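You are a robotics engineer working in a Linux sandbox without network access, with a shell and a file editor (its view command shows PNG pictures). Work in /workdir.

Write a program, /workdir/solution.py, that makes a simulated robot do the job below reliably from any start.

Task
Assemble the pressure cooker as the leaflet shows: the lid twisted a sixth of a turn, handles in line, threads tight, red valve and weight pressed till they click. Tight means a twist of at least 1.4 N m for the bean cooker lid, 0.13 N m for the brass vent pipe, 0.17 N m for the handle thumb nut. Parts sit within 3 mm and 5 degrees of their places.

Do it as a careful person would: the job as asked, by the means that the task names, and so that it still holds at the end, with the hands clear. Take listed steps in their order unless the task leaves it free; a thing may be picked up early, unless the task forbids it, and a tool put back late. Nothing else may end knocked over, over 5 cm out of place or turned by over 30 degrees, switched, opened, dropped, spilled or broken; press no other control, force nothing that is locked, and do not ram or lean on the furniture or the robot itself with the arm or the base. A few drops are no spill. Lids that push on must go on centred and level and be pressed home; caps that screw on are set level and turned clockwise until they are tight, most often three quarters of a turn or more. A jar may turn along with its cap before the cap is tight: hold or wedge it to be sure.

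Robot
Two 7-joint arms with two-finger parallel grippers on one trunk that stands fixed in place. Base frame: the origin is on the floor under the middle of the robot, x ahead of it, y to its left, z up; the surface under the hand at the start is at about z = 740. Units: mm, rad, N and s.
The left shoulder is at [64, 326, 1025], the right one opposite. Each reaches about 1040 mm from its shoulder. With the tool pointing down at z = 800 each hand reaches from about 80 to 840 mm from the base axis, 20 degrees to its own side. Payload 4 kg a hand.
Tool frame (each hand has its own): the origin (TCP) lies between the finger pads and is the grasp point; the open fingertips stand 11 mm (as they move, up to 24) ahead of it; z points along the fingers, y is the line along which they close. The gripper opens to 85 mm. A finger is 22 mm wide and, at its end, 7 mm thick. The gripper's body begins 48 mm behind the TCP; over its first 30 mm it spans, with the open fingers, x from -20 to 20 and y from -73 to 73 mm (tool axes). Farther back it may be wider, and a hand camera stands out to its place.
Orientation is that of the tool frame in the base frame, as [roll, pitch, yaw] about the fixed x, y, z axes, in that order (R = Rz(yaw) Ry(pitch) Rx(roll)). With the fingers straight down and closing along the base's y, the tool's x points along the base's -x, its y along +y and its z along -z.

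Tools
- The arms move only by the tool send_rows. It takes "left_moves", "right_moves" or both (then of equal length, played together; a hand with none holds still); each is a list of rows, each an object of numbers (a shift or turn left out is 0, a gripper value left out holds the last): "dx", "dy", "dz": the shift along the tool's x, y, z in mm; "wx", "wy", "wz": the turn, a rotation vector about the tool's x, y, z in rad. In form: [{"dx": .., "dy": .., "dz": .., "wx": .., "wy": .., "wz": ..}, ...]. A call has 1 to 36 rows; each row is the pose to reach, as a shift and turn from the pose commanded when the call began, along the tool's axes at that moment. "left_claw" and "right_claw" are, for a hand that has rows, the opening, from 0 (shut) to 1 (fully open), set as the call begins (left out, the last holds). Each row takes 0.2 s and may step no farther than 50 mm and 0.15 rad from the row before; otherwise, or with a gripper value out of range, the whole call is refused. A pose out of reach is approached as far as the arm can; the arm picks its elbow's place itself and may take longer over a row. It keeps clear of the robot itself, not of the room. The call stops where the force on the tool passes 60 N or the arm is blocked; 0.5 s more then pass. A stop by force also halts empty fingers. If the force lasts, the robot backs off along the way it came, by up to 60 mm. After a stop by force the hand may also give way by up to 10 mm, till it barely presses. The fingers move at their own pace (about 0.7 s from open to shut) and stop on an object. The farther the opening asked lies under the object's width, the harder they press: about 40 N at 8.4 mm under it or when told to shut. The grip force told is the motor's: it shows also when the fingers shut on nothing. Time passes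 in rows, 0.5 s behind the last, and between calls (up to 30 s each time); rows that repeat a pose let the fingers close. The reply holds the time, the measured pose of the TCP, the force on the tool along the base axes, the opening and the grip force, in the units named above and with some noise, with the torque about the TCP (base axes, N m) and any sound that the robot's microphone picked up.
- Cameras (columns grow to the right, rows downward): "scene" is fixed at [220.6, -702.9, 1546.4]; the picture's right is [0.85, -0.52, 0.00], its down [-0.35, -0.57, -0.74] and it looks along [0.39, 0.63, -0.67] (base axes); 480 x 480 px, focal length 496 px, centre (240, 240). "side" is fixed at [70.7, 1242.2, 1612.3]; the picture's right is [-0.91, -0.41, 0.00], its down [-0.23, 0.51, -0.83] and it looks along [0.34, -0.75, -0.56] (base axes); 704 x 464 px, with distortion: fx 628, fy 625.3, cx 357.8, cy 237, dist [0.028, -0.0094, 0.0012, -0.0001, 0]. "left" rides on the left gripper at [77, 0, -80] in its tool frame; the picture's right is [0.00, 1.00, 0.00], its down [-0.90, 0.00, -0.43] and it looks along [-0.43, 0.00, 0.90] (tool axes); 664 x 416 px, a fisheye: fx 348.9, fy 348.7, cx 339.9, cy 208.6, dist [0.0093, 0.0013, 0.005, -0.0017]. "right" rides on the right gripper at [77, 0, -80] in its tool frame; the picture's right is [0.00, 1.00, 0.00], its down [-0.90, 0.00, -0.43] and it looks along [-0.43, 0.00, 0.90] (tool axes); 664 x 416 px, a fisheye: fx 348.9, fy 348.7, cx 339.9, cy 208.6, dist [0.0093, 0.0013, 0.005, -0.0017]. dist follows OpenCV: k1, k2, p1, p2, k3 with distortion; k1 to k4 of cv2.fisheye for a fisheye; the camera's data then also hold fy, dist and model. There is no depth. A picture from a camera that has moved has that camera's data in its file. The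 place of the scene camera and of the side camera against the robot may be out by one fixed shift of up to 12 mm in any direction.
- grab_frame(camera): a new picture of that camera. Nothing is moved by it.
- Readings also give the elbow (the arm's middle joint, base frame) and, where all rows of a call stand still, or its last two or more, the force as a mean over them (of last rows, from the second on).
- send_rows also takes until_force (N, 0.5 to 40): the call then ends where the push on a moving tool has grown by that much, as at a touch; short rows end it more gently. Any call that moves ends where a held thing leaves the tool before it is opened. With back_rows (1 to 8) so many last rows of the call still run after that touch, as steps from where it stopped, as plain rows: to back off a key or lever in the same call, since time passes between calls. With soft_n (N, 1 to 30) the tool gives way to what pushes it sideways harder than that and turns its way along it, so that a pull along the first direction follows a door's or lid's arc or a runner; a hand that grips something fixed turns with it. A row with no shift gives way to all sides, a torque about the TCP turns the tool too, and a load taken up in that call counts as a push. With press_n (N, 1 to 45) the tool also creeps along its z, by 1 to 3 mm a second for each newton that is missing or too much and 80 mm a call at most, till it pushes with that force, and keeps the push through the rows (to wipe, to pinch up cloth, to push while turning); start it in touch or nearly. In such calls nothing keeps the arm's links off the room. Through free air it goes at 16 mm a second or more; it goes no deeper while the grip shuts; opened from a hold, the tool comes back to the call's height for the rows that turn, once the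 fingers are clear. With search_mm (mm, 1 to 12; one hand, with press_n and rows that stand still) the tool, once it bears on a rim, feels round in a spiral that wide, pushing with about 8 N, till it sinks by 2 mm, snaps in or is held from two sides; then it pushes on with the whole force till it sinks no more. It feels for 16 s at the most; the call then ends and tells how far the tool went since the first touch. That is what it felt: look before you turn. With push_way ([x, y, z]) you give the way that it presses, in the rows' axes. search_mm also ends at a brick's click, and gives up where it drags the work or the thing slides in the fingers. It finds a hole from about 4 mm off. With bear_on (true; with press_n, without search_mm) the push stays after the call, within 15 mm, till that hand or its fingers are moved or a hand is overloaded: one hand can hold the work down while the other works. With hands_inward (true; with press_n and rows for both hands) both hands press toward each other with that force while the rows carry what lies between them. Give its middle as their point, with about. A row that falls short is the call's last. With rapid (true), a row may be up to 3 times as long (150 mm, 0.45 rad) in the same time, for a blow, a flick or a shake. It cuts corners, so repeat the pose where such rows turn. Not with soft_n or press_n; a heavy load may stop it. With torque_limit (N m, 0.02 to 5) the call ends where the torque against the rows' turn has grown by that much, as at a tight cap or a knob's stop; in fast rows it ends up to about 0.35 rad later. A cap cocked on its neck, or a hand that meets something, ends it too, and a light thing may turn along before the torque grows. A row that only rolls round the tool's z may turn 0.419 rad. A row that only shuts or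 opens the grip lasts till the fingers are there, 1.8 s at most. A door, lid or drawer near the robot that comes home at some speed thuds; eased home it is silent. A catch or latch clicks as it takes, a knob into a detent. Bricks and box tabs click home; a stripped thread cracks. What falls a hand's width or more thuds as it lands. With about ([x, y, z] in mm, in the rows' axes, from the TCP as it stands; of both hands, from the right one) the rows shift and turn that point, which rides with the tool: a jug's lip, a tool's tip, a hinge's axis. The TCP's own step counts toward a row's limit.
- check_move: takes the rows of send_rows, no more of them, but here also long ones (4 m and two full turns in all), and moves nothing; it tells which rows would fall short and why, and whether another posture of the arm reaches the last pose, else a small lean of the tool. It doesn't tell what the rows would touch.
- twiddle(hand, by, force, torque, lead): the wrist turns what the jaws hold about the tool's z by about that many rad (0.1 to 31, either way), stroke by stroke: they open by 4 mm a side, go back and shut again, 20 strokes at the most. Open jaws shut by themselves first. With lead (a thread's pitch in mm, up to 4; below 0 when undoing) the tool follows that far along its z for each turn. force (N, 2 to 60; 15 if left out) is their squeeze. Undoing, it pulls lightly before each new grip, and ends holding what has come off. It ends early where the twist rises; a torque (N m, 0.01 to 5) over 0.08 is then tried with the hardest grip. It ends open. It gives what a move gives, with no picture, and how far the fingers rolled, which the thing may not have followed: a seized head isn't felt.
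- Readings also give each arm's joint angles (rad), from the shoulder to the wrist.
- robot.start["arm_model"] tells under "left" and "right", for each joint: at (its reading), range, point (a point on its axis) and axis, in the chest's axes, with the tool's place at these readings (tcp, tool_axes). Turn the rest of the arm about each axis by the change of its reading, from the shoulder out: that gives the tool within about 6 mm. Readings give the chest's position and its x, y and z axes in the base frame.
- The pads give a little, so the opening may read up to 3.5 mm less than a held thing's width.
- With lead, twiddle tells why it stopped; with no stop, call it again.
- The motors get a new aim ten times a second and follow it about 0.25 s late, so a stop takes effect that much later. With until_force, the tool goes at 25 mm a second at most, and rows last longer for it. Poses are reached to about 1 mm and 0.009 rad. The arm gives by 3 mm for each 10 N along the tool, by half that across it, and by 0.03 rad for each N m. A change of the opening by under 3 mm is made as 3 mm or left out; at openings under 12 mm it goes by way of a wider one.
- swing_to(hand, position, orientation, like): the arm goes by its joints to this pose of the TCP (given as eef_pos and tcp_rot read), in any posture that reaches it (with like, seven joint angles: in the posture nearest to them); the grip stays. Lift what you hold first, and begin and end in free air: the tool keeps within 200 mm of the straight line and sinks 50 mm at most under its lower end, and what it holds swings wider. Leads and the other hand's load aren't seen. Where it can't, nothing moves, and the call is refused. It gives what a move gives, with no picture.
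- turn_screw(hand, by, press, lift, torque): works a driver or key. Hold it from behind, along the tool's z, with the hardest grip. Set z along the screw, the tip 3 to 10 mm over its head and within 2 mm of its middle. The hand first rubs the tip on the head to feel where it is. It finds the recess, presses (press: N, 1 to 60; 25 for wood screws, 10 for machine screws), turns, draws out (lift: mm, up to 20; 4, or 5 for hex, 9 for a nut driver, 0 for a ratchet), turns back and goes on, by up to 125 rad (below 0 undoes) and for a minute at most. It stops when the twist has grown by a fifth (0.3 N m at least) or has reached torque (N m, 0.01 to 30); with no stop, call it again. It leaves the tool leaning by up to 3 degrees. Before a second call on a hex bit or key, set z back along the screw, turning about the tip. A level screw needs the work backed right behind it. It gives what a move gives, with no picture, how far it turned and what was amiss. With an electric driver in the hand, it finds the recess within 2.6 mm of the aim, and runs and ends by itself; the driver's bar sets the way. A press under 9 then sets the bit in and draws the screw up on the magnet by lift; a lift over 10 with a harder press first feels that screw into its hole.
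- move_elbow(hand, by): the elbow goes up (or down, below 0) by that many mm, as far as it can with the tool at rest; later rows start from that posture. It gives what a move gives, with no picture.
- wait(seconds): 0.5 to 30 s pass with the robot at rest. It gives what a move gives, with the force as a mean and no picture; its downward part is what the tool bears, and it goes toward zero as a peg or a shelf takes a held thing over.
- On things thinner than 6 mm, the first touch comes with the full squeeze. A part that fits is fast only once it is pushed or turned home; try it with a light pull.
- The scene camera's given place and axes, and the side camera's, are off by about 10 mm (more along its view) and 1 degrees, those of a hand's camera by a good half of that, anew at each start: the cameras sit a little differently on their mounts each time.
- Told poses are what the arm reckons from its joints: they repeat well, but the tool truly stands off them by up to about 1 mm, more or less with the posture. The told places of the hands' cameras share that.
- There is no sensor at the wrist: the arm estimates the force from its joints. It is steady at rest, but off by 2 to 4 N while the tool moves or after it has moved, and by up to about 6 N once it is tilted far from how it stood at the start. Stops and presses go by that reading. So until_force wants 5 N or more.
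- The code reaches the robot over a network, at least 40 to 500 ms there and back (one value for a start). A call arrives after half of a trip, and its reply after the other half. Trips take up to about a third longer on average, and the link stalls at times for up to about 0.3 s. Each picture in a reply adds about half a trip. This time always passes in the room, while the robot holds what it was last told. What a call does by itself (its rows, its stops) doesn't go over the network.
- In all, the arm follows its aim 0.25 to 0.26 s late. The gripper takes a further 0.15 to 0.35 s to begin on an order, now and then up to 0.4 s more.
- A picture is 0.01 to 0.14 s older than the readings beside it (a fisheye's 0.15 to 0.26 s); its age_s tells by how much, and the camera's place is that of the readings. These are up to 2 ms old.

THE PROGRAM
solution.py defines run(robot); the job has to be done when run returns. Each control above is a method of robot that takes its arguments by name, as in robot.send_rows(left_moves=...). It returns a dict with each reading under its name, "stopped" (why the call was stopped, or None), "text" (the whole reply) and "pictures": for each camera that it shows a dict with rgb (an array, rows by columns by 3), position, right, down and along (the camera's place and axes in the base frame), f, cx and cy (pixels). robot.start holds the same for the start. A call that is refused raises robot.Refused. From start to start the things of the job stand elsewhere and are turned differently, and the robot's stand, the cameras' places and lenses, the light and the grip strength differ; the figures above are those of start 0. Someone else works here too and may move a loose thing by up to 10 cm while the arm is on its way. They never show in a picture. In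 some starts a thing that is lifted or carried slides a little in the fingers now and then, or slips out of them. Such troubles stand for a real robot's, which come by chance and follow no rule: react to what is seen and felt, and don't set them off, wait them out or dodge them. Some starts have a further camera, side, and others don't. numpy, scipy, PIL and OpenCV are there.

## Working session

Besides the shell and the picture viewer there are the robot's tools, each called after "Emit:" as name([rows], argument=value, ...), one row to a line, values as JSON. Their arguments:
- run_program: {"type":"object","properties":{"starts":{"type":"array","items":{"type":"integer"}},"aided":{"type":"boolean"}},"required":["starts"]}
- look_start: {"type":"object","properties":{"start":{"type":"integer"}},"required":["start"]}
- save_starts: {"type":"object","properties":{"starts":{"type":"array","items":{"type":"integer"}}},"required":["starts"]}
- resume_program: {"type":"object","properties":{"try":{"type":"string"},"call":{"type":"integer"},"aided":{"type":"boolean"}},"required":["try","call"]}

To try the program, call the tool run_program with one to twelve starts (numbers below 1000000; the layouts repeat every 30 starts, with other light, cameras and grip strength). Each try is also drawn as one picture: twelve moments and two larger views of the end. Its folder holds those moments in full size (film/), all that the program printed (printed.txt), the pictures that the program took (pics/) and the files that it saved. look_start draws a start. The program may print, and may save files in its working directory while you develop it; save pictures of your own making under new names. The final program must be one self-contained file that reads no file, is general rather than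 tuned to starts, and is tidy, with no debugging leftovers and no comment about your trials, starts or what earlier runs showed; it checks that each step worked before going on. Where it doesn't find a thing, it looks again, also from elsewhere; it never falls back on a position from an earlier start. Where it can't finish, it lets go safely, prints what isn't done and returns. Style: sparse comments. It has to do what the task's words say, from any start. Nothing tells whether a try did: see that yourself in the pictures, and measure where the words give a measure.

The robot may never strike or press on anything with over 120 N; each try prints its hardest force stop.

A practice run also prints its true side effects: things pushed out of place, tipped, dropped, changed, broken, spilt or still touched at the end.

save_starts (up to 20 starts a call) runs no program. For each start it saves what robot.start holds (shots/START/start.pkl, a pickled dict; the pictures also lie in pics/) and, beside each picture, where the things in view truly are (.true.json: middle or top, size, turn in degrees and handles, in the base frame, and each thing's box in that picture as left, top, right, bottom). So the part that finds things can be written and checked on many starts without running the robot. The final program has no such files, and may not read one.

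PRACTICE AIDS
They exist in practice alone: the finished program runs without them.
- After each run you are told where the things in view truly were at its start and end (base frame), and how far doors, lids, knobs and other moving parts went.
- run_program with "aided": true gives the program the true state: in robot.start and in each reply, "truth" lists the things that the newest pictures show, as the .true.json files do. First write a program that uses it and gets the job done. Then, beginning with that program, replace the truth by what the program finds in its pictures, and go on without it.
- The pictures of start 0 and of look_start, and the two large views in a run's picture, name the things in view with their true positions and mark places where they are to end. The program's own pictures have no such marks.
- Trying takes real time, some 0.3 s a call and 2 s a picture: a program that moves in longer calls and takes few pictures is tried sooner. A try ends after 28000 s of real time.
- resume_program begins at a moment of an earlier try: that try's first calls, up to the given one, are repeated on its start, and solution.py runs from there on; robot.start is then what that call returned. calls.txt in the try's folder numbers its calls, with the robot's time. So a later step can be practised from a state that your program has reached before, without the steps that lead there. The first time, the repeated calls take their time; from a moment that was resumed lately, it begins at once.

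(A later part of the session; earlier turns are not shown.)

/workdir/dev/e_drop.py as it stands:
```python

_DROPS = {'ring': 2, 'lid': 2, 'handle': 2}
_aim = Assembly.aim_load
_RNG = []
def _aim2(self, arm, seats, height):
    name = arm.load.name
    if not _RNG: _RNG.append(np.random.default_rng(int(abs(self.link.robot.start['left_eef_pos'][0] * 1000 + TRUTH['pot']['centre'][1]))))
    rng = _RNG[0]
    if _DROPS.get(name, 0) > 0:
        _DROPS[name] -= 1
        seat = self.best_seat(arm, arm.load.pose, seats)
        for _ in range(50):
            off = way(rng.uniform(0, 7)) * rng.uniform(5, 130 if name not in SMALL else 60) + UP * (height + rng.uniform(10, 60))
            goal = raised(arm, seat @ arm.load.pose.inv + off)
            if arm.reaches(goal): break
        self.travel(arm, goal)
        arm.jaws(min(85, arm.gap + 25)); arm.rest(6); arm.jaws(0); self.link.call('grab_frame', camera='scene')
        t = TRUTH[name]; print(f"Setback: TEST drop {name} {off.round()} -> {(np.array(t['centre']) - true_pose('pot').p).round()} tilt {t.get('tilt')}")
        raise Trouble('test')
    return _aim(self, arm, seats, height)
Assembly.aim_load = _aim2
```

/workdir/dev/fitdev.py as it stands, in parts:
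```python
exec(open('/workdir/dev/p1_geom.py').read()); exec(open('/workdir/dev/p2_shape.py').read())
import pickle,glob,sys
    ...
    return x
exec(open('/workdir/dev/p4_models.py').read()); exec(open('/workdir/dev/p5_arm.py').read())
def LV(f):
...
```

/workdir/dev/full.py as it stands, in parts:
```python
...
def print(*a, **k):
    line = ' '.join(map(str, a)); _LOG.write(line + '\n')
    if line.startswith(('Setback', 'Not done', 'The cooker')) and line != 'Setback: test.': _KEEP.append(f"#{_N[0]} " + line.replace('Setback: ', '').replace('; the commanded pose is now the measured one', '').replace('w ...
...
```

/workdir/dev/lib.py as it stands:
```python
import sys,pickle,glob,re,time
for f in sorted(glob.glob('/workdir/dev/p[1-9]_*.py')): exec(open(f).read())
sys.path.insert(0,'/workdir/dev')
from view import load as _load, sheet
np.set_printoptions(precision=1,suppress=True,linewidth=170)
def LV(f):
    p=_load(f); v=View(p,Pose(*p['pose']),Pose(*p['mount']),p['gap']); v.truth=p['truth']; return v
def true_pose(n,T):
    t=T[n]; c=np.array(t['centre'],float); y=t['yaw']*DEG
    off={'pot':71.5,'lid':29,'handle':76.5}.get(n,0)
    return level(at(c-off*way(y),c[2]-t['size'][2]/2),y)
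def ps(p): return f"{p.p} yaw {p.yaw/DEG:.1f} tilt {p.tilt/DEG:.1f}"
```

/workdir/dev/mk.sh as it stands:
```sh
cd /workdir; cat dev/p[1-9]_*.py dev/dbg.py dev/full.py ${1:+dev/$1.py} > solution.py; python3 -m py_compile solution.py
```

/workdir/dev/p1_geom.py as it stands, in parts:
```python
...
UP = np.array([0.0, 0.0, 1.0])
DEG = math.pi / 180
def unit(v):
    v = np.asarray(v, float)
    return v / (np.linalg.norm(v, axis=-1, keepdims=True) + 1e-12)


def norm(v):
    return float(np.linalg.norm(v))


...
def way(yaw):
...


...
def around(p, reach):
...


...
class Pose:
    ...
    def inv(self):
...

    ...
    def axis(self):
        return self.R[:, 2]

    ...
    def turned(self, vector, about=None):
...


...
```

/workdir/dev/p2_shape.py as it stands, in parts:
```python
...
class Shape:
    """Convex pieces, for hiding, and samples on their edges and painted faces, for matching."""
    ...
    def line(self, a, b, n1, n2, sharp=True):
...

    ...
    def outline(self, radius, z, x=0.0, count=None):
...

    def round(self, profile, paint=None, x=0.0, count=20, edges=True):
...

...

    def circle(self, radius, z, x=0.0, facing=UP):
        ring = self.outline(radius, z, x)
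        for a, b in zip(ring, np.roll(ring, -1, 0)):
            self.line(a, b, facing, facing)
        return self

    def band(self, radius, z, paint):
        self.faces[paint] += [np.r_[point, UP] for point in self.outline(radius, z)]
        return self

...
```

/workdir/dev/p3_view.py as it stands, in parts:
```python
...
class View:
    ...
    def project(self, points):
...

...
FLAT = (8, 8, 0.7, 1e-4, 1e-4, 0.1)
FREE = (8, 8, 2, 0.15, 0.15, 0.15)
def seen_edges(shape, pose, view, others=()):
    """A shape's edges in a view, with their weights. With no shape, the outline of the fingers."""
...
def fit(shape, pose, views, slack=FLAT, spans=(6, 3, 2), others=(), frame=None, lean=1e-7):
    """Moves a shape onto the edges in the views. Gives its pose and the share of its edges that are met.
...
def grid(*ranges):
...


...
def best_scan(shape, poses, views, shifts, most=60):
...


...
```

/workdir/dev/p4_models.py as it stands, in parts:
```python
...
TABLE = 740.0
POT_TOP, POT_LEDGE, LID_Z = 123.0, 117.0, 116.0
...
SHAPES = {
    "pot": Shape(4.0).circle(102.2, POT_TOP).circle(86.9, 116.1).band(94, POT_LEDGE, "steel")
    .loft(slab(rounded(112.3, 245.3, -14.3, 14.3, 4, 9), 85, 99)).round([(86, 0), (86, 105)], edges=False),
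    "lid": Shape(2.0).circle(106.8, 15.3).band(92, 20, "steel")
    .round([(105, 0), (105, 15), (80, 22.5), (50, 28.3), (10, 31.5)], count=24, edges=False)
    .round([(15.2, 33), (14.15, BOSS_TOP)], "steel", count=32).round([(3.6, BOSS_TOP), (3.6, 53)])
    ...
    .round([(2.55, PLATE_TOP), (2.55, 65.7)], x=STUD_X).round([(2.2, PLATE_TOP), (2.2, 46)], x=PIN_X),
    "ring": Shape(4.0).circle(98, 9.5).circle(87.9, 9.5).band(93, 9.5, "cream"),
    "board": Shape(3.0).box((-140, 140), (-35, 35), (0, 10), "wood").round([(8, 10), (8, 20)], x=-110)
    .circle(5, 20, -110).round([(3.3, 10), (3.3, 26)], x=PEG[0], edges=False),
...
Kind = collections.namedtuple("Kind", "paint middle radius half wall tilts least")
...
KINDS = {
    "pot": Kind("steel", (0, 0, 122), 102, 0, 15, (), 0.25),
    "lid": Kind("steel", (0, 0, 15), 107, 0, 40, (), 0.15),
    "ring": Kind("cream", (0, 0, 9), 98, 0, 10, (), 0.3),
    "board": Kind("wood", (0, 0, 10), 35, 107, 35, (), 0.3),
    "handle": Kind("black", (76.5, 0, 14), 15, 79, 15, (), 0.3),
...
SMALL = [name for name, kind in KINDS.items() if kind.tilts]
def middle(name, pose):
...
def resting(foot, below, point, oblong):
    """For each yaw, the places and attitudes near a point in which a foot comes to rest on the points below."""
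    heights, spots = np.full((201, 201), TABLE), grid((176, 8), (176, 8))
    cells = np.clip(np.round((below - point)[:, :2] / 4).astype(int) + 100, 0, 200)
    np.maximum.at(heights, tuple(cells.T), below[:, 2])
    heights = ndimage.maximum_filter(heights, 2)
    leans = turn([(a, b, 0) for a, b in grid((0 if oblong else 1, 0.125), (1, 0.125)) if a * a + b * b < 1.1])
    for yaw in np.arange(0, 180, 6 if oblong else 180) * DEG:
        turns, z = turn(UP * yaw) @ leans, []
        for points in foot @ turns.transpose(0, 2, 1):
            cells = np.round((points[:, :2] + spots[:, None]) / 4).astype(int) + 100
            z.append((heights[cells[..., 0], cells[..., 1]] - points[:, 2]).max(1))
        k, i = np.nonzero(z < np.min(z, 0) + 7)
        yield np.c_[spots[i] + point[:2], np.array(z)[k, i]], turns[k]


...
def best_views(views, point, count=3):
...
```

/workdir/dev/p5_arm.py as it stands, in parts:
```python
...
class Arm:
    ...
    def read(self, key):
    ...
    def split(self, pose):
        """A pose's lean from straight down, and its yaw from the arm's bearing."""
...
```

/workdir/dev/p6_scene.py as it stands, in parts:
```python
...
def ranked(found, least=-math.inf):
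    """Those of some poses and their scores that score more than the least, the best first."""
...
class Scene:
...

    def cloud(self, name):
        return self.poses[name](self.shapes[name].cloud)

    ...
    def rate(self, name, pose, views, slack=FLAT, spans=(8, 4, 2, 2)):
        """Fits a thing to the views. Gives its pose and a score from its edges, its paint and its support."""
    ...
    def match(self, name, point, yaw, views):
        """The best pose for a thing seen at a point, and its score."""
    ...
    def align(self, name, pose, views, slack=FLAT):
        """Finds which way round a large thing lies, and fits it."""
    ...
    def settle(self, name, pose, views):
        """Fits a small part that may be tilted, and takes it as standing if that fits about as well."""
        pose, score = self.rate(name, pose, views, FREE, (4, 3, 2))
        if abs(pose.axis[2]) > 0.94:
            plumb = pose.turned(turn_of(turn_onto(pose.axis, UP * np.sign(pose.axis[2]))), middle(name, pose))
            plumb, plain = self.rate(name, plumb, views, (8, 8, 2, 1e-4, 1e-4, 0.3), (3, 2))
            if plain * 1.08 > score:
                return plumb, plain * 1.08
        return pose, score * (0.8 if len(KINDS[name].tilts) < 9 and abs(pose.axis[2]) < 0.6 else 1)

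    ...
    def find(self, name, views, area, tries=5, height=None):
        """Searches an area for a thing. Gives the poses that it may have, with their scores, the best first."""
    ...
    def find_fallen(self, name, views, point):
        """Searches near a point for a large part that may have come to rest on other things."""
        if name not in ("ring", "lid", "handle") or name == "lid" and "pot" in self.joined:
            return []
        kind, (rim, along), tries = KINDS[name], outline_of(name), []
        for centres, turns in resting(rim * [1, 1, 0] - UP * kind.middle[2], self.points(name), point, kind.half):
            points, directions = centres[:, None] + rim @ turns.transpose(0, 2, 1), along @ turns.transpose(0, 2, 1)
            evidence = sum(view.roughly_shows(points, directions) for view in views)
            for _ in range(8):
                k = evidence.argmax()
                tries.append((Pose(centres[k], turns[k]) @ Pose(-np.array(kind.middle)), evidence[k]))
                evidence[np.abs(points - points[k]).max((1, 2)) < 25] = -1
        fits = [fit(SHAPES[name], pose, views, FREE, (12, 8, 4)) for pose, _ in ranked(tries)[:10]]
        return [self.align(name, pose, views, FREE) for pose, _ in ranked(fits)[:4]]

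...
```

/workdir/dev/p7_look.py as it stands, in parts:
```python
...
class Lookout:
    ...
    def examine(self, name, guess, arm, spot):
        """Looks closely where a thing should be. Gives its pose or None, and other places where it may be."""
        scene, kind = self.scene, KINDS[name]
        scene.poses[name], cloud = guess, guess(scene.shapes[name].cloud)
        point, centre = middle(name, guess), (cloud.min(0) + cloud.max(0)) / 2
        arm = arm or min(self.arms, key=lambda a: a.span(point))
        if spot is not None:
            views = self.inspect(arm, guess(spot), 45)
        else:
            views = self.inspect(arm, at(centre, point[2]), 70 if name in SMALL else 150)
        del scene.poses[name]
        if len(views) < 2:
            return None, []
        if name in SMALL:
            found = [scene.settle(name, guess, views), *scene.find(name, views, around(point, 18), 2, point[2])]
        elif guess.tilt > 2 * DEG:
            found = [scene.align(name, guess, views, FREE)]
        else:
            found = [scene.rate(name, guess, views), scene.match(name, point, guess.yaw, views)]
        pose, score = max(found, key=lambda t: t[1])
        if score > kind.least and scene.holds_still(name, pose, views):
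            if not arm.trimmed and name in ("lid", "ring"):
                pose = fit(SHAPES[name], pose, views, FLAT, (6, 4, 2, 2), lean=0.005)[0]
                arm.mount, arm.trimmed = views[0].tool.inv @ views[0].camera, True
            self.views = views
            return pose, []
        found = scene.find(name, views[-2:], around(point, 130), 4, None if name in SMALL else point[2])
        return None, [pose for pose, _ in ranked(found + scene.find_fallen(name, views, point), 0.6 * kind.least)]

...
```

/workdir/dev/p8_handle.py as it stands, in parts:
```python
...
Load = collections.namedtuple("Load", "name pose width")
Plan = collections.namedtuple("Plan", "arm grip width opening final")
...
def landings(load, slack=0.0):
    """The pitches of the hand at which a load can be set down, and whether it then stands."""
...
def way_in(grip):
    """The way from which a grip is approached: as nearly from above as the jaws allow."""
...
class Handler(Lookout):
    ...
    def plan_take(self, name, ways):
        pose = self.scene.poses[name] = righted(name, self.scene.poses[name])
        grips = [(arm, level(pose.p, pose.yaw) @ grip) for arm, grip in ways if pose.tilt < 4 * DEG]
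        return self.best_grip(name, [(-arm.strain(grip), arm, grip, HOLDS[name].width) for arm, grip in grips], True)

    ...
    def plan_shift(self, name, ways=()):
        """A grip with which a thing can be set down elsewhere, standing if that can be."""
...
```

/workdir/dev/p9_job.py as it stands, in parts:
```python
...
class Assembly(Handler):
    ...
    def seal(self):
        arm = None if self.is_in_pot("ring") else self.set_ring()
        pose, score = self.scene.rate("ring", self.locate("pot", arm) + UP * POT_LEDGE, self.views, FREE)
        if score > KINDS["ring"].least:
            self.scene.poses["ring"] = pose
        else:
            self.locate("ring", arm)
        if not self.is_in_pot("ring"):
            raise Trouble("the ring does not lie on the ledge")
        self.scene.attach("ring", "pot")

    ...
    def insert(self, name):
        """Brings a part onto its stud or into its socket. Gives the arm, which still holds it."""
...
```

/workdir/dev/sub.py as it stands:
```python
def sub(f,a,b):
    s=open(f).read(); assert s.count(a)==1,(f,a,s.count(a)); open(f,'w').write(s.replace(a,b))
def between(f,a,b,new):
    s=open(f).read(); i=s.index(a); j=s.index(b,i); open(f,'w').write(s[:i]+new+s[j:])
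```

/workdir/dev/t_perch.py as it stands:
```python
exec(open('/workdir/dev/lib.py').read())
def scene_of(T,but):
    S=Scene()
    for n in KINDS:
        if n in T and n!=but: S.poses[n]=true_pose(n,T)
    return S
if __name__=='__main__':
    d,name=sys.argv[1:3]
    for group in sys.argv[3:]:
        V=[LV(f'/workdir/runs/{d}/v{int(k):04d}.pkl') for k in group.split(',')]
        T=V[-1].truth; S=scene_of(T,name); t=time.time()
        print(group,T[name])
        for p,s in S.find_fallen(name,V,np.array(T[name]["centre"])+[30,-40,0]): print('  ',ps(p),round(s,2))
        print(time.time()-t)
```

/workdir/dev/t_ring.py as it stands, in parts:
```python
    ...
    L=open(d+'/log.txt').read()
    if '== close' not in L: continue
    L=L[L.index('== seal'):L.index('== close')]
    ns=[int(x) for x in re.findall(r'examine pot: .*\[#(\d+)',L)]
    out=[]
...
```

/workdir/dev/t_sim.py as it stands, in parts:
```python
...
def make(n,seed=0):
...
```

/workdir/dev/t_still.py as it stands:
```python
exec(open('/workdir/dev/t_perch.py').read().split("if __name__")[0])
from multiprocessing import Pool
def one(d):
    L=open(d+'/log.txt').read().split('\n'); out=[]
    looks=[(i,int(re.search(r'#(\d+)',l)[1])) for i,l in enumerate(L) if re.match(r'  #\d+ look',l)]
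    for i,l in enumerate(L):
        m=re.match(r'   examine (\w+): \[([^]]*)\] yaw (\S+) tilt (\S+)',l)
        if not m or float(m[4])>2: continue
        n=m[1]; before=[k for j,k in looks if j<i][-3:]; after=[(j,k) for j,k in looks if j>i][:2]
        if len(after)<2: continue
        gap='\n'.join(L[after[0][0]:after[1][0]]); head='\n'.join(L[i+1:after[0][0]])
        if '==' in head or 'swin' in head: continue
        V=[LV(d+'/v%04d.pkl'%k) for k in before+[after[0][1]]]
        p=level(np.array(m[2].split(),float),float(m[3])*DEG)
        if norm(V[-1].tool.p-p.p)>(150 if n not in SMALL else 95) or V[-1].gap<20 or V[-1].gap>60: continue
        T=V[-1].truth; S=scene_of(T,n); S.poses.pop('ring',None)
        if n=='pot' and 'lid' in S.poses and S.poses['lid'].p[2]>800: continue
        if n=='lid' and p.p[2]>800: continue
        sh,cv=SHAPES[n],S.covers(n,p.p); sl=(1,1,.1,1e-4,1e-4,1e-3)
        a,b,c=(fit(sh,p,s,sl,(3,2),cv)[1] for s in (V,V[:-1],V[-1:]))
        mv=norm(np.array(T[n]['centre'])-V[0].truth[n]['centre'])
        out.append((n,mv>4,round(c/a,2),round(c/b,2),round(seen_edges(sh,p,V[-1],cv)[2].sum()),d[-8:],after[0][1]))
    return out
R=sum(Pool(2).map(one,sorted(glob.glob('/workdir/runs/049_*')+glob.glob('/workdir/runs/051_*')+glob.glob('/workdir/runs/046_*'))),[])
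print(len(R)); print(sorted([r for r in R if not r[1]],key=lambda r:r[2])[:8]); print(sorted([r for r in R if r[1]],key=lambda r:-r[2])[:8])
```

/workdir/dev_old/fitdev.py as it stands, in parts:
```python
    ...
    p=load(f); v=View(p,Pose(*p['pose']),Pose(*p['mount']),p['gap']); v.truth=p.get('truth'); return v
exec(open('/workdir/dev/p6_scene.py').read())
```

```bash
cd /workdir; python3 - <<'E'
import sys; sys.path.insert(0,'/workdir/dev')
from sub import *
f='/workdir/dev/p2_shape.py'
between(f,'    def circle(','    def band(','''    def circle(self, radius, z, x=0.0, facing=UP, wall=0):
        """A round edge on a face; wall is 1 or -1 where the face ends there at an outer or inner wall."""
        ring = self.outline(radius, z, x)
        for a, b in zip(ring, np.roll(ring, -1, 0)):
            self.line(a, b, facing, wall * unit(np.cross(b - a, UP)) if wall else facing)
        return self

''')
f='/workdir/dev/p4_models.py'
sub(f,'''    "ring": Shape(4.0).circle(98, 9.5).circle(87.9, 9.5).band(93, 9.5, "cream"),
''','''    "ring": Shape(4.0).circle(98, 9.5, wall=1).circle(87.9, 9.5, wall=-1).band(93, 9.5, "cream")
    .circle(98, 0, facing=-UP, wall=1).circle(87.9, 0, facing=-UP, wall=-1),
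''')
sub(f,'''grid((0 if oblong else 1, 0.125), (1, 0.125)) if a * a + b * b < 1.1])''','''grid((0 if oblong else 1.25, 0.125), (1.25, 0.125)) if a * a + b * b < 1.6])''')
E
cat > dev/t_ring2.py <<'E'
exec(open('/workdir/dev/t_perch.py').read().split("if __name__")[0])
from multiprocessing import Pool
OLD=Shape(4.0).circle(98, 9.5).circle(87.9, 9.5).band(93, 9.5, "cream"); NEW=SHAPES['ring']
def views(d,n): return [LV(f) for f in [f for f in sorted(glob.glob(d+'/v*.pkl')) if int(f[-8:-4])<=n][-3:]]
def one(d):
    L=open(d+'/log.txt').read(); out=[]
    if '== close' not in L: return
    L2=L[L.index('== seal'):L.index('== close')]
    Vt=views(d,int(re.findall(r'examine ring: \[.*\[#(\d+)',L2)[-1])); Ve,Vs=[views(d,int(n)) for n in re.findall(r'examine pot: .*\[#(\d+)',L2)[-2:]]
    for sh in OLD,NEW:
        SHAPES['ring']=sh; T=Vt[-1].truth; S=scene_of(T,'ring'); tp=true_pose('ring',T); p,s=S.rate('ring',tp,Vt); q,s2=S.rate('ring',p,Vt,FREE,(4,3,2))
        row=[norm((p.p-tp.p)[:2]),p.p[2]-TABLE,s,fit(sh,p,Vt,spans=(2,))[1],s2/s,q.tilt/DEG]
        for V in Ve,Vs:
            T=V[-1].truth; S=Scene(); S.poses['pot']=pot=S.rate('pot',true_pose('pot',T),V)[0]
            r,s=S.rate('ring',pot+UP*POT_LEDGE,V,FREE); row+=[s]
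        out.append(row+[norm((r.p-pot.p)[:2]),r.p[2]-pot.p[2]-POT_LEDGE,r.tilt/DEG])
    return out
R=np.array([r for r in Pool(2).map(one,sorted(glob.glob('/workdir/runs/049_*')+glob.glob('/workdir/runs/051_*'))) if r])
np.set_printoptions(precision=2); print('xy z score edge free/flat tilt | empty seated xy z tilt')
for k in 0,1: print(R[:,k].min(0),R[:,k].mean(0),R[:,k].max(0),sep='\n')
E
export OMP_NUM_THREADS=1; python3 dev/t_ring2.py
cat > dev/t_x.py <<'E'
exec(open('/workdir/dev/t_perch.py').read().split("if __name__")[0])
for s,ns in (146,(999,)),(147,(170,182,999)),(148,(135,999)),(149,(148,185,999)),(134,(205,211,273,999)),(140,(168,230,999)):
  for n in ns:
    V=[LV(f) for f in [f for f in sorted(glob.glob(f'/workdir/runs/052_start{s}/v*.pkl')) if int(f[-8:-4])<=n][-3:]]; T=V[-1].truth
    S=scene_of(T,'ring'); F=ranked(S.find_fallen('ring',V,np.array(T['ring']['centre'])+[20,20,0]))
    print(s,n,T['ring']['tilt'],[(((p([0,0,4.75])-T['ring']['centre']).round().tolist()),round(p.tilt/DEG,1),round(float(x),2)) for p,x in F[:3]])
E
python3 dev/t_x.py
```

```text
xy z score edge free/flat tilt | empty seated xy z tilt
[ 0.07 -1.24  0.66  0.72  1.    0.03  0.16  0.46  0.1  -0.49  0.07]
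[ 0.55  0.13  0.77  0.78  1.    0.13  0.21  0.61  0.73 -0.1   0.26]
[1.11 0.84 0.83 0.83 1.01 0.32 0.25 0.71 1.37 0.32 0.61]
[ 0.07 -1.22  0.51  0.59  1.    0.05  0.13  0.28  0.11 -0.66  0.05]
[ 0.56  0.15  0.6   0.64  1.    0.19  0.18  0.43  0.71 -0.16  0.24]
[1.14 0.82 0.64 0.68 1.01 0.43 0.22 0.5  1.45 0.3  0.56]
146 999 11 [([-0.0, 0.0, 1.0], 10.7, 0.44), ([-20.0, 64.0, -6.0], 0.5, 0.18), ([18.0, 181.0, -43.0], 50.4, 0.07)]
147 170 4 [([82.0, 117.0, -118.0], 1.5, 0.16), ([-25.0, 135.0, -154.0], 60.7, 0.07), ([-23.0, 168.0, -149.0], 56.5, 0.06)]
147 182 61 [([72.0, 80.0, 34.0], 1.0, 0.18), ([-1.0, -3.0, -4.0], 63.6, 0.16), ([5.0, 5.0, -1.0], 58.9, 0.13)]
147 999 61 [([72.0, 81.0, 34.0], 0.9, 0.18), ([-1.0, -3.0, -3.0], 63.5, 0.17), ([6.0, 5.0, -0.0], 59.1, 0.12)]
148 135 63 [([1.0, 1.0, -0.0], 63.6, 0.41), ([-0.0, -4.0, -3.0], 66.7, 0.22), ([-23.0, -81.0, 29.0], 1.3, 0.19)]
148 999 63 [([-1.0, -4.0, -2.0], 66.8, 0.18), ([-20.0, -81.0, 29.0], 3.9, 0.16), ([-142.0, -156.0, -22.0], 46.5, 0.09)]
149 148 3 [([1.0, -0.0, 0.0], 2.5, 0.38), ([-5.0, 9.0, -0.0], 8.7, 0.16), ([19.0, 8.0, -4.0], 22.2, 0.1)]
149 185 47 [([-2.0, -4.0, -2.0], 50.7, 0.18), ([-25.0, -103.0, 27.0], 1.0, 0.17), ([-145.0, -149.0, -11.0], 47.1, 0.09)]
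149 999 47 [([-0.0, -1.0, 1.0], 47.4, 0.35), ([-25.0, -103.0, 27.0], 1.4, 0.17), ([-3.0, -7.0, -6.0], 51.2, 0.11)]
134 205 5 [([-1.0, -0.0, -4.0], 4.7, 0.14), ([-9.0, -4.0, -7.0], 22.3, 0.1), ([15.0, 4.0, 4.0], 8.2, 0.1)]
134 211 5 [([-1.0, -1.0, -3.0], 5.1, 0.16), ([-9.0, -3.0, -9.0], 21.9, 0.11), ([10.0, 5.0, 3.0], 6.4, 0.09)]
134 273 0 [([2.0, -4.0, -3.0], 15.3, 0.16), ([1.0, 11.0, -0.0], 6.4, 0.08), ([-6.0, 10.0, -0.0], 9.1, 0.08)]
134 999 2 [([-1.0, -0.0, -1.0], 1.2, 0.47), ([-17.0, -10.0, -4.0], 14.4, 0.12), ([-28.0, 13.0, -7.0], 24.3, 0.08)]
140 168 3 [([2.0, -3.0, -1.0], 8.2, 0.2), ([-1.0, 11.0, -7.0], 1.9, 0.14), ([-11.0, -4.0, 3.0], 15.7, 0.13)]
140 230 63 [([-0.0, -1.0, 1.0], 62.8, 0.42), ([-0.0, -1.0, 0.0], 62.9, 0.33), ([-77.0, -44.0, 31.0], 0.9, 0.18)]
140 999 63 [([-0.0, -1.0, 0.0], 62.8, 0.44), ([-4.0, -2.0, -2.0], 65.6, 0.21), ([-76.0, -43.0, 31.0], 1.4, 0.19)]
```

```bash
cd /workdir; cat > dev/t_x.py <<'E'
exec(open('/workdir/dev/t_perch.py').read().split("if __name__")[0])
V=[LV(f) for f in sorted(glob.glob(f'/workdir/runs/052_start140/v*.pkl'))[-3:]]; T=V[-1].truth
S=scene_of(T,'ring'); p,s=ranked(S.find_fallen('ring',V,np.array(T['ring']['centre'])))[0]
V2=[LV(f) for f in sorted(glob.glob(f'/workdir/runs/052_start146/v*.pkl'))[-3:]]; T=V2[-1].truth
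S=scene_of(T,'ring'); p2,s=ranked(S.find_fallen('ring',V2,np.array(T['ring']['centre'])))[0]
def mk(ro,ri,z0,z1): return Shape(4.0).circle(ro, z1, wall=1).circle(ri, z1, wall=-1).circle(ro, z0, facing=-UP, wall=1).circle(ri, z0, facing=-UP, wall=-1)
R=[]
for ro in 97.5,98,98.5:
  for ri in 87,87.5,88,88.5:
    for h in 8.5,9,9.5,10,10.5:
        sh=mk(ro,ri,4.75-h/2,4.75+h/2); R.append((round(fit(sh,p,V,FREE,(3,2))[1]+fit(sh,p2,V2,FREE,(3,2))[1],3),ro,ri,h))
print(sorted(R)[::-1][:6],[r for r in R if r[1:]==(98,88,9.5)])
v=V[1]; im=cv2.resize(v.rgb.clip(0,255).astype(np.uint8),None,fx=3,fy=3,interpolation=cv2.INTER_CUBIC); Q=v.project(seen_edges(SHAPES['ring'],p,v)[0])*3+1
for q in Q: cv2.circle(im,tuple(int(round(x)) for x in q),1,(255,0,0),-1)
a,b=np.maximum(Q.min(0).astype(int)-20,0),Q.max(0).astype(int)+20
cv2.imwrite('/tmp/a.png',im[a[1]:b[1],a[0]:b[0],::-1])
E
export OMP_NUM_THREADS=1; python3 dev/t_x.py
```

```text
[(1.106, 98, 88, 10), (1.104, 98.5, 88, 9.5), (1.103, 98.5, 88.5, 10), (1.086, 98, 88, 9.5), (1.084, 98.5, 88, 10), (1.08, 98.5, 88.5, 9.5)] [(1.086, 98, 88, 9.5)]
```

View /tmp/a.png

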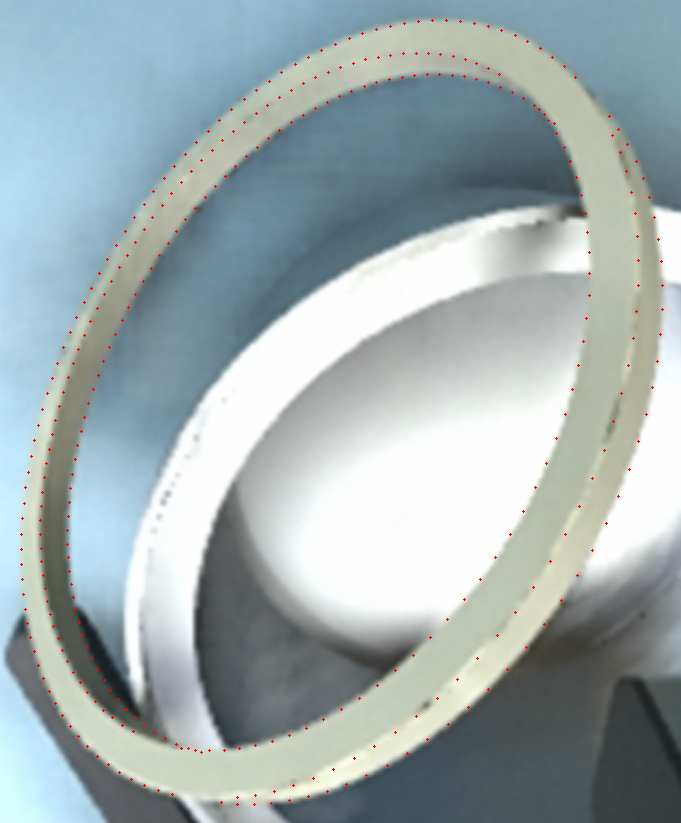

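```bash
cd /workdir; python3 - <<'E'
import sys; sys.path.insert(0,'/workdir/dev')
from sub import *
f='/workdir/dev/p2_shape.py'
sub(f,'''wall * unit(np.cross(b - a, UP)) if wall else facing)''','''wall * unit(np.cross(b - a, UP)) if wall else facing, not wall)''')
f='/workdir/dev/p4_models.py'
between(f,'    "ring": Shape(4.0)','    "board": Shape','''    "ring": Shape(4.0).circle(98.2, 9.7, wall=1).circle(88, 9.7, wall=-1).band(93, 9.7, "cream")
    .circle(98.2, 0, facing=-UP, wall=1).circle(88, 0, facing=-UP, wall=-1),
''')
f='/workdir/dev/p6_scene.py'
sub(f,'''        fits = [fit(SHAPES[name], pose, views, FREE, (12, 8, 4)) for pose, _ in ranked(tries)[:10]]
''','''        leans, shifts, fits = np.c_[grid((0.07, 0.035), (0.07, 0.035)), np.zeros(25)], grid(*[(8, 2)] * 3), []
        for pose, _ in ranked(tries)[:10]:
            poses = [pose.turned(pose.R @ lean, middle(name, pose)) for lean in leans]
            fits.append(fit(SHAPES[name], best_scan(SHAPES[name], poses, best_views(views, pose.p) or views, shifts), views, FREE))
''')
E
cat > dev/t_x.py <<'E'
exec(open('/workdir/dev/t_perch.py').read().split("if __name__")[0])
for s,ns in (146,(999,)),(147,(176,182,999)),(148,(135,999)),(149,(148,185,999)),(134,(205,211,273,999)),(140,(168,230,999)):
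  for n in ns:
    V=[LV(f) for f in [f for f in sorted(glob.glob(f'/workdir/runs/052_start{s}/v*.pkl')) if int(f[-8:-4])<=n][-3:]]; T=V[-1].truth
    t=time.time(); S=scene_of(T,'ring'); F=ranked(S.find_fallen('ring',V,np.array(T['ring']['centre'])+[20,20,0]))
    print(s,n,T['ring']['tilt'],[(((p([0,0,4.75])-T['ring']['centre']).round().tolist()),round(p.tilt/DEG,1),round(float(x),2)) for p,x in F[:3]],round(time.time()-t))
E
export OMP_NUM_THREADS=1; python3 dev/t_ring2.py | tail -4; python3 dev/t_x.py
```

```text
[1.11 0.84 0.83 0.83 1.01 0.32 0.25 0.71 1.37 0.32 0.61]
[ 0.06 -1.65  0.44  0.51  1.    0.05  0.16  0.22  0.12 -0.98  0.02]
[ 0.56 -0.31  0.55  0.58  1.    0.19  0.22  0.39  1.13  0.56  0.8 ]
[1.18 0.3  0.61 0.65 1.01 0.43 0.28 0.5  2.83 2.51 2.14]
146 999 11 [([-0.0, 0.0, 0.0], 10.8, 0.46), ([-20.0, 64.0, -6.0], 0.4, 0.22), ([8.0, 192.0, -54.0], 50.6, 0.08)] 2
147 176 61 [([0.0, 1.0, 1.0], 61.6, 0.52), ([3.0, 7.0, -1.0], 65.5, 0.23), ([74.0, 81.0, 33.0], 1.4, 0.22)] 2
147 182 61 [([1.0, 0.0, 2.0], 61.6, 0.48), ([72.0, 80.0, 34.0], 1.1, 0.23), ([-0.0, 11.0, 3.0], 57.7, 0.12)] 2
147 999 61 [([1.0, 0.0, 2.0], 61.6, 0.5), ([72.0, 80.0, 34.0], 1.1, 0.23), ([3.0, 4.0, -1.0], 65.2, 0.19)] 2
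148 135 63 [([0.0, 1.0, -0.0], 63.5, 0.43), ([-23.0, -81.0, 29.0], 1.3, 0.24), ([1.0, -6.0, -10.0], 61.0, 0.17)] 2
148 999 63 [([0.0, 0.0, -0.0], 63.7, 0.37), ([-24.0, -81.0, 29.0], 1.8, 0.22), ([-135.0, -161.0, -14.0], 43.3, 0.09)] 2
149 148 3 [([0.0, -1.0, -0.0], 2.7, 0.36), ([-3.0, 5.0, 4.0], 6.5, 0.21), ([-15.0, 3.0, 2.0], 16.5, 0.13)] 2
149 185 47 [([-0.0, -1.0, 0.0], 47.5, 0.38), ([-25.0, -103.0, 27.0], 1.0, 0.21), ([-145.0, -157.0, -17.0], 47.4, 0.08)] 2
149 999 47 [([-1.0, -1.0, 0.0], 47.5, 0.39), ([-1.0, -1.0, 0.0], 47.5, 0.39), ([-25.0, -104.0, 26.0], 1.4, 0.2)] 2
134 205 5 [([16.0, 3.0, -8.0], 1.6, 0.19), ([-10.0, -6.0, 0.0], 15.4, 0.13), ([-8.0, -4.0, -8.0], 21.4, 0.12)] 2
134 211 5 [([-1.0, -1.0, -3.0], 5.3, 0.18), ([16.0, 2.0, -8.0], 1.2, 0.18), ([-8.0, -4.0, -7.0], 22.8, 0.11)] 2
134 273 0 [([-1.0, 0.0, -1.0], 0.4, 0.5), ([-1.0, -0.0, 4.0], 3.6, 0.31), ([-1.0, 0.0, 4.0], 3.5, 0.31)] 3
134 999 2 [([-1.0, 0.0, -1.0], 1.1, 0.47), ([-20.0, -10.0, -6.0], 14.8, 0.11), ([-109.0, 3.0, -46.0], 62.5, 0.07)] 2
140 168 3 [([-1.0, -1.0, 5.0], 1.2, 0.32), ([-1.0, -1.0, 5.0], 1.1, 0.32), ([-1.0, -1.0, 5.0], 1.1, 0.32)] 3
140 230 63 [([-0.0, -1.0, 0.0], 62.8, 0.45), ([-0.0, -1.0, 0.0], 62.8, 0.45), ([-77.0, -44.0, 31.0], 0.8, 0.22)] 2
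140 999 63 [([-0.0, -1.0, 0.0], 62.8, 0.49), ([-0.0, -1.0, 0.0], 62.8, 0.49), ([-77.0, -43.0, 31.0], 1.4, 0.24)] 2
```

```bash
cd /workdir; python3 - <<'E'
import sys; sys.path.insert(0,'/workdir/dev')
from sub import *
f='/workdir/dev/p2_shape.py'
sub(f,''' if wall else facing, not wall)''',''' if wall else facing)''')
f='/workdir/dev/p4_models.py'
s=open(f).read().replace('circle(98.2,','circle(98,').replace('9.7','9.5'); open(f,'w').write(s)
E
export OMP_NUM_THREADS=1; python3 dev/t_x.py | cut -c1-110
```

```text
146 999 11 [([-0.0, 0.0, 0.0], 10.8, 0.44), ([-20.0, 64.0, -6.0], 0.6, 0.18), ([3.0, 192.0, -54.0], 50.7, 0.08
147 176 61 [([0.0, 1.0, 2.0], 61.5, 0.44), ([5.0, 4.0, -1.0], 65.5, 0.18), ([5.0, 3.0, -1.0], 65.4, 0.18)] 2
147 182 61 [([1.0, 0.0, 2.0], 61.5, 0.43), ([73.0, 80.0, 34.0], 0.8, 0.18), ([7.0, 2.0, -6.0], 63.5, 0.13)] 2
147 999 61 [([0.0, 0.0, 2.0], 61.5, 0.45), ([73.0, 81.0, 34.0], 0.7, 0.18), ([4.0, 1.0, -3.0], 62.7, 0.15)] 2
148 135 63 [([1.0, 1.0, -0.0], 63.6, 0.4), ([-23.0, -80.0, 29.0], 1.4, 0.19), ([-145.0, -140.0, -17.0], 45.6, 
148 999 63 [([0.0, 0.0, 0.0], 63.7, 0.36), ([-24.0, -82.0, 29.0], 0.6, 0.16), ([-142.0, -158.0, -17.0], 43.1, 
149 148 3 [([0.0, -0.0, 0.0], 2.5, 0.38), ([0.0, 2.0, -0.0], 1.0, 0.28), ([-16.0, -12.0, 14.0], 18.6, 0.12)] 2
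149 185 47 [([-0.0, -1.0, 1.0], 47.5, 0.32), ([-25.0, -103.0, 27.0], 0.9, 0.17), ([-145.0, -160.0, -17.0], 47.
149 999 47 [([-0.0, -1.0, 1.0], 47.4, 0.34), ([-2.0, -4.0, -2.0], 50.9, 0.17), ([-25.0, -103.0, 27.0], 1.3, 0.
134 205 5 [([0.0, -0.0, -8.0], 0.2, 0.16), ([-8.0, -5.0, -3.0], 16.0, 0.11), ([-8.0, -3.0, -5.0], 22.2, 0.1)] 
134 211 5 [([-0.0, -2.0, -8.0], 2.0, 0.17), ([5.0, -17.0, 11.0], 15.0, 0.11), ([-8.0, -3.0, -3.0], 24.1, 0.11)
134 273 0 [([-1.0, 0.0, -1.0], 0.4, 0.51), ([-1.0, 0.0, -1.0], 0.4, 0.51), ([-1.0, 0.0, -1.0], 0.4, 0.51)] 2
134 999 2 [([-1.0, -0.0, -1.0], 1.2, 0.46), ([-18.0, -10.0, 9.0], 18.0, 0.12), ([-30.0, 11.0, -8.0], 24.8, 0.0
140 168 3 [([-0.0, -1.0, 0.0], 3.1, 0.47), ([-1.0, -1.0, 4.0], 1.3, 0.29), ([-1.0, -1.0, 4.0], 1.3, 0.29)] 3
140 230 63 [([-0.0, -1.0, 1.0], 62.8, 0.42), ([-0.0, -1.0, 1.0], 62.8, 0.42), ([-77.0, -44.0, 31.0], 0.9, 0.18
140 999 63 [([-0.0, -1.0, 0.0], 62.8, 0.44), ([-0.0, -1.0, 0.0], 62.8, 0.44), ([-77.0, -43.0, 31.0], 1.3, 0.19
```

```bash
cd /workdir; cat > dev/t_y.py <<'E'
exec(open('/workdir/dev/t_perch.py').read().split("if __name__")[0])
for n in 205,211:
    V=[LV(f) for f in [f for f in sorted(glob.glob(f'/workdir/runs/052_start134/v*.pkl')) if int(f[-8:-4])<=n][-3:]]; T=V[-1].truth; print(T['ring'],T['pot'])
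    S=scene_of(T,'ring'); c=np.array(T['ring']['centre'])
    F=ranked([S.rate('ring',Pose(c-UP*4.75).turned(way(a*DEG)*5*DEG,c),V,FREE,(4,3,2)) for a in range(0,360,30)])
    print([(ps(p),p.axis*100,round(float(s),2)) for p,s in F[:2]])
    F=[S.settle('ring',p,V) for p,_ in S.find('ring',V[-2:],around(c,130),4,872)]
    print([(ps(p),round(float(s),2)) for p,s in F[:2]])
E
export OMP_NUM_THREADS=1; python3 dev/t_y.py; sed -i 's/            for _ in range(8):\n                k = ev/XX/' dev/p6_scene.py; grep -n "range(8)\|< 25\]\|\[:10\]" dev/p6_scene.py
```

```text
{'name': 'cooker sealing ring', 'centre': [618.0, 100.0, 867.0], 'size': [196.0, 196.0, 10.0], 'yaw': -31.0, 'tilt': 5, 'foot_top_z': [851.0, 883.0]} {'name': 'bean cooker pot', 'centre': [606.0, 37.0, 801.0], 'size': [347.0, 204.0, 123.0], 'yaw': -113.0, 'tilt': 0, 'foot_top_z': [740.0, 863.0]}
[('[617.1  99.6 861.9] yaw -0.2 tilt 4.9', array([ 8.4,  1.5, 99.6]), 0.46), ('[617.1  99.6 861.9] yaw 0.1 tilt 4.9', array([ 8.4,  1.5, 99.6]), 0.46)]
[('[617.1  99.6 862. ] yaw -0.0 tilt 4.9', 0.46), ('[629.6  99.8 864.5] yaw 0.0 tilt 3.4', 0.09)]
{'name': 'cooker sealing ring', 'centre': [618.0, 100.0, 867.0], 'size': [196.0, 196.0, 10.0], 'yaw': -31.0, 'tilt': 5, 'foot_top_z': [851.0, 883.0]} {'name': 'bean cooker pot', 'centre': [606.0, 37.0, 801.0], 'size': [347.0, 204.0, 123.0], 'yaw': -113.0, 'tilt': 0, 'foot_top_z': [740.0, 863.0]}
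[('[617.3  99.5 862.1] yaw -0.3 tilt 4.9', array([ 8.3,  1.9, 99.6]), 0.42), ('[617.3  99.5 862.1] yaw 0.0 tilt 4.9', array([ 8.3,  1.8, 99.6]), 0.42)]
[('[617.3  99.5 862.1] yaw -0.0 tilt 4.9', 0.42)]
126:            for _ in range(8):
129:                evidence[np.abs(points - points[k]).max((1, 2)) < 25] = -1
131:        for pose, _ in ranked(tries)[:10]:
```

```bash
cd /workdir; python3 - <<'E'
import sys; sys.path.insert(0,'/workdir/dev')
from sub import *
f='/workdir/dev/p7_look.py'
sub(f,'''        elif guess.tilt > 2 * DEG:
            found = [scene.align(name, guess, views, FREE)]
        else:
            found = [scene.rate(name, guess, views), scene.match(name, point, guess.yaw, views)]
''','''        else:
            slack = FREE if guess.tilt > 2 * DEG else FLAT
            found = [scene.rate(name, guess, views, slack), scene.align(name, guess, views, slack)]
            found = [scene.settle(name, pose, views) for pose, _ in found] if scene.is_bulky(name) else found
''')
f='/workdir/dev/p6_scene.py'
sub(f,'''        if name not in ("ring", "lid", "handle") or name == "lid" and "pot" in self.joined:
''','''        if not self.is_bulky(name):
''')
sub(f,'''    def cloud(self, name):
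''','''    def is_bulky(self, name):
        """Whether a thing is a large part that may come to lie aslant."""
        return name in ("ring", "lid", "handle") and name != self.host

    def cloud(self, name):
''')
sub(f,'''        """Fits a small part that may be tilted, and takes it as standing if that fits about as well."""''','''        """Fits a part that may be tilted, and takes it as level if that fits about as well."""''')
sub(f,'''        return pose, score * (0.8 if len(KINDS[name].tilts) < 9 and abs(pose.axis[2]) < 0.6 else 1)''','''        return pose, score * (0.8 if name in ("nut", "washer") and abs(pose.axis[2]) < 0.6 else 1)''')
f='/workdir/dev/p4_models.py'
sub(f,'''Kind("cream", (0, 0, 9), 98, 0, 10, (), 0.3)''','''Kind("cream", (0, 0, 9), 98, 0, 10, (), 0.25)''')
f='/workdir/dev/p8_handle.py'
sub(f,'''for arm, grip in ways if pose.tilt < 4 * DEG]''','''for arm, grip in ways
                 if pose.tilt < (4 if name in SMALL else 1) * DEG]''')
f='/workdir/dev/p9_job.py'
sub(f,'''        if score > KINDS["ring"].least:
''','''        if score > 0.15:
''')
E
cat > dev/t_x.py <<'E'
exec(open('/workdir/dev/t_sim.py').read().split("def one(")[0])
exec(open('/workdir/dev/t_perch.py').read().split("if __name__")[0].split('\n',1)[1])
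for s in 146,147,148,149,134,140:
    V=[LV(f) for f in sorted(glob.glob(f'/workdir/runs/052_start{s}/v*.pkl'))[-3:]]; T=V[-1].truth
    J=make(s%30); J.scene=scene_of(T,'ring'); p,sc=ranked(J.scene.find_fallen('ring',V,np.array(T['ring']['centre'])))[0]
    J.scene.poses['ring']=p; t=time.time(); P=J.plan_shift('ring')
    print(s,ps(p),P and (P.arm.name,ps(P.grip),P.opening,ps(P.grip.inv@p),list(landings(Load('ring',P.grip.inv@p,10)))),round(time.time()-t))
E
export OMP_NUM_THREADS=1; python3 dev/t_x.py
```

```text
146 [592.7   3.3 860.8] yaw 0.5 tilt 10.7 ('right', '[527.1 -65.4 877.5] yaw -44.8 tilt 172.9', 18, '[ -0.4 -93.   25.2] yaw -45.1 tilt 175.5', [(0.07822436227403173, True)]) 3
147 [520.7 -49.2 827.9] yaw -21.0 tilt 61.5 ('left', '[445.    9.4 839.6] yaw 43.8 tilt 154.7', 26, '[ 7.8 93.  24.3] yaw 51.2 tilt 143.5', [(-0.6363400564484607, True)]) 0
148 [585.1 140.3 827.9] yaw -9.8 tilt 63.7 ('left', '[502.4 189.  838.1] yaw -107.5 tilt 130.0', 26, '[  6.1 -93.   25.1] yaw -104.6 tilt 166.3', [(-0.23879331501437928, True)]) 1
149 [556.7 187.  828.5] yaw -1.9 tilt 47.4 ('left', '[469.3 219.9 852.5] yaw -101.9 tilt 164.9', 26, '[  7.5 -93.   24.5] yaw -102.7 tilt 147.6', [(-0.5659726900666402, True)]) 0
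134 [633.7 104.  859. ] yaw -0.0 tilt 1.2 ('left', '[628.7 196.4 888. ] yaw -0.0 tilt 178.9', 26, '[ 5.  93.  27.2] yaw -0.0 tilt 179.7', [(-0.005430790308913025, True)]) 18
140 [658.1  70.3 827.2] yaw -21.8 tilt 62.8 ('left', '[628.7 160.3 845.3] yaw 29.8 tilt 150.0', 26, '[-7.6 93.  24.4] yaw 34.5 tilt 147.2', [(0.5725126508270577, True)]) 0
```

```bash
cd /workdir; python3 - <<'E'
import sys; sys.path.insert(0,'/workdir/dev')
from sub import *
f='/workdir/dev/p8_handle.py'
between(f,'            for slack, opening in (2, width + 16)','        return max(plans','''            path = [grip + way_in(grip) * rise for rise in (0, 20, 45, 80, 120)]
            worth -= 10 * sum(norm(grip.p - old.p) < 15 and np.trace(grip.R.T @ old.R) > 2.8 for old in self.tried)
            for slack, opening in (2, width + 16), (0, width + 8):
                room = min(others.room(grip, gap, floor=0) for gap in (width, opening))
                if room > 1.2 and all(own.room(tool, opening) > 0.8 for tool in path[:3] if name in ("ring", "lid")):
                    above = min(others.room(tool, opening) for tool in path[1:])
                    if above > 2:
                        plans.append((worth + slack + 1.5 * min(room, above, 8), Plan(arm, grip, width, opening, final)))
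''')
E
export OMP_NUM_THREADS=1; python3 dev/t_x.py | cut -c1-120; sed -i "s/_DROPS = {.*/_DROPS = {'ring': 1, 'lid': 1, 'handle': 2}/" dev/e_drop.py; sh dev/mk.sh e_drop
```

```text
146 [592.7   3.3 860.8] yaw 0.5 tilt 10.7 ('right', '[527.1 -65.4 877.5] yaw -44.8 tilt 172.9', 18, '[ -0.4 -93.   25.2]
147 [520.7 -49.2 827.9] yaw -21.0 tilt 61.5 ('left', '[445.    9.4 839.6] yaw 43.8 tilt 154.7', 26, '[ 7.8 93.  24.3] ya
148 [585.1 140.3 827.9] yaw -9.8 tilt 63.7 ('left', '[502.4 189.  838.1] yaw -107.5 tilt 130.0', 26, '[  6.1 -93.   25.1
149 [556.7 187.  828.5] yaw -1.9 tilt 47.4 ('left', '[469.3 219.9 852.5] yaw -101.9 tilt 164.9', 26, '[  7.5 -93.   24.5
134 [633.7 104.  859. ] yaw -0.0 tilt 1.2 ('left', '[628.7 196.4 888. ] yaw -0.0 tilt 178.9', 26, '[ 5.  93.  27.2] yaw 
140 [658.1  70.3 827.2] yaw -21.8 tilt 62.8 ('left', '[628.7 160.3 845.3] yaw 29.8 tilt 150.0', 26, '[-7.6 93.  24.4] ya
```

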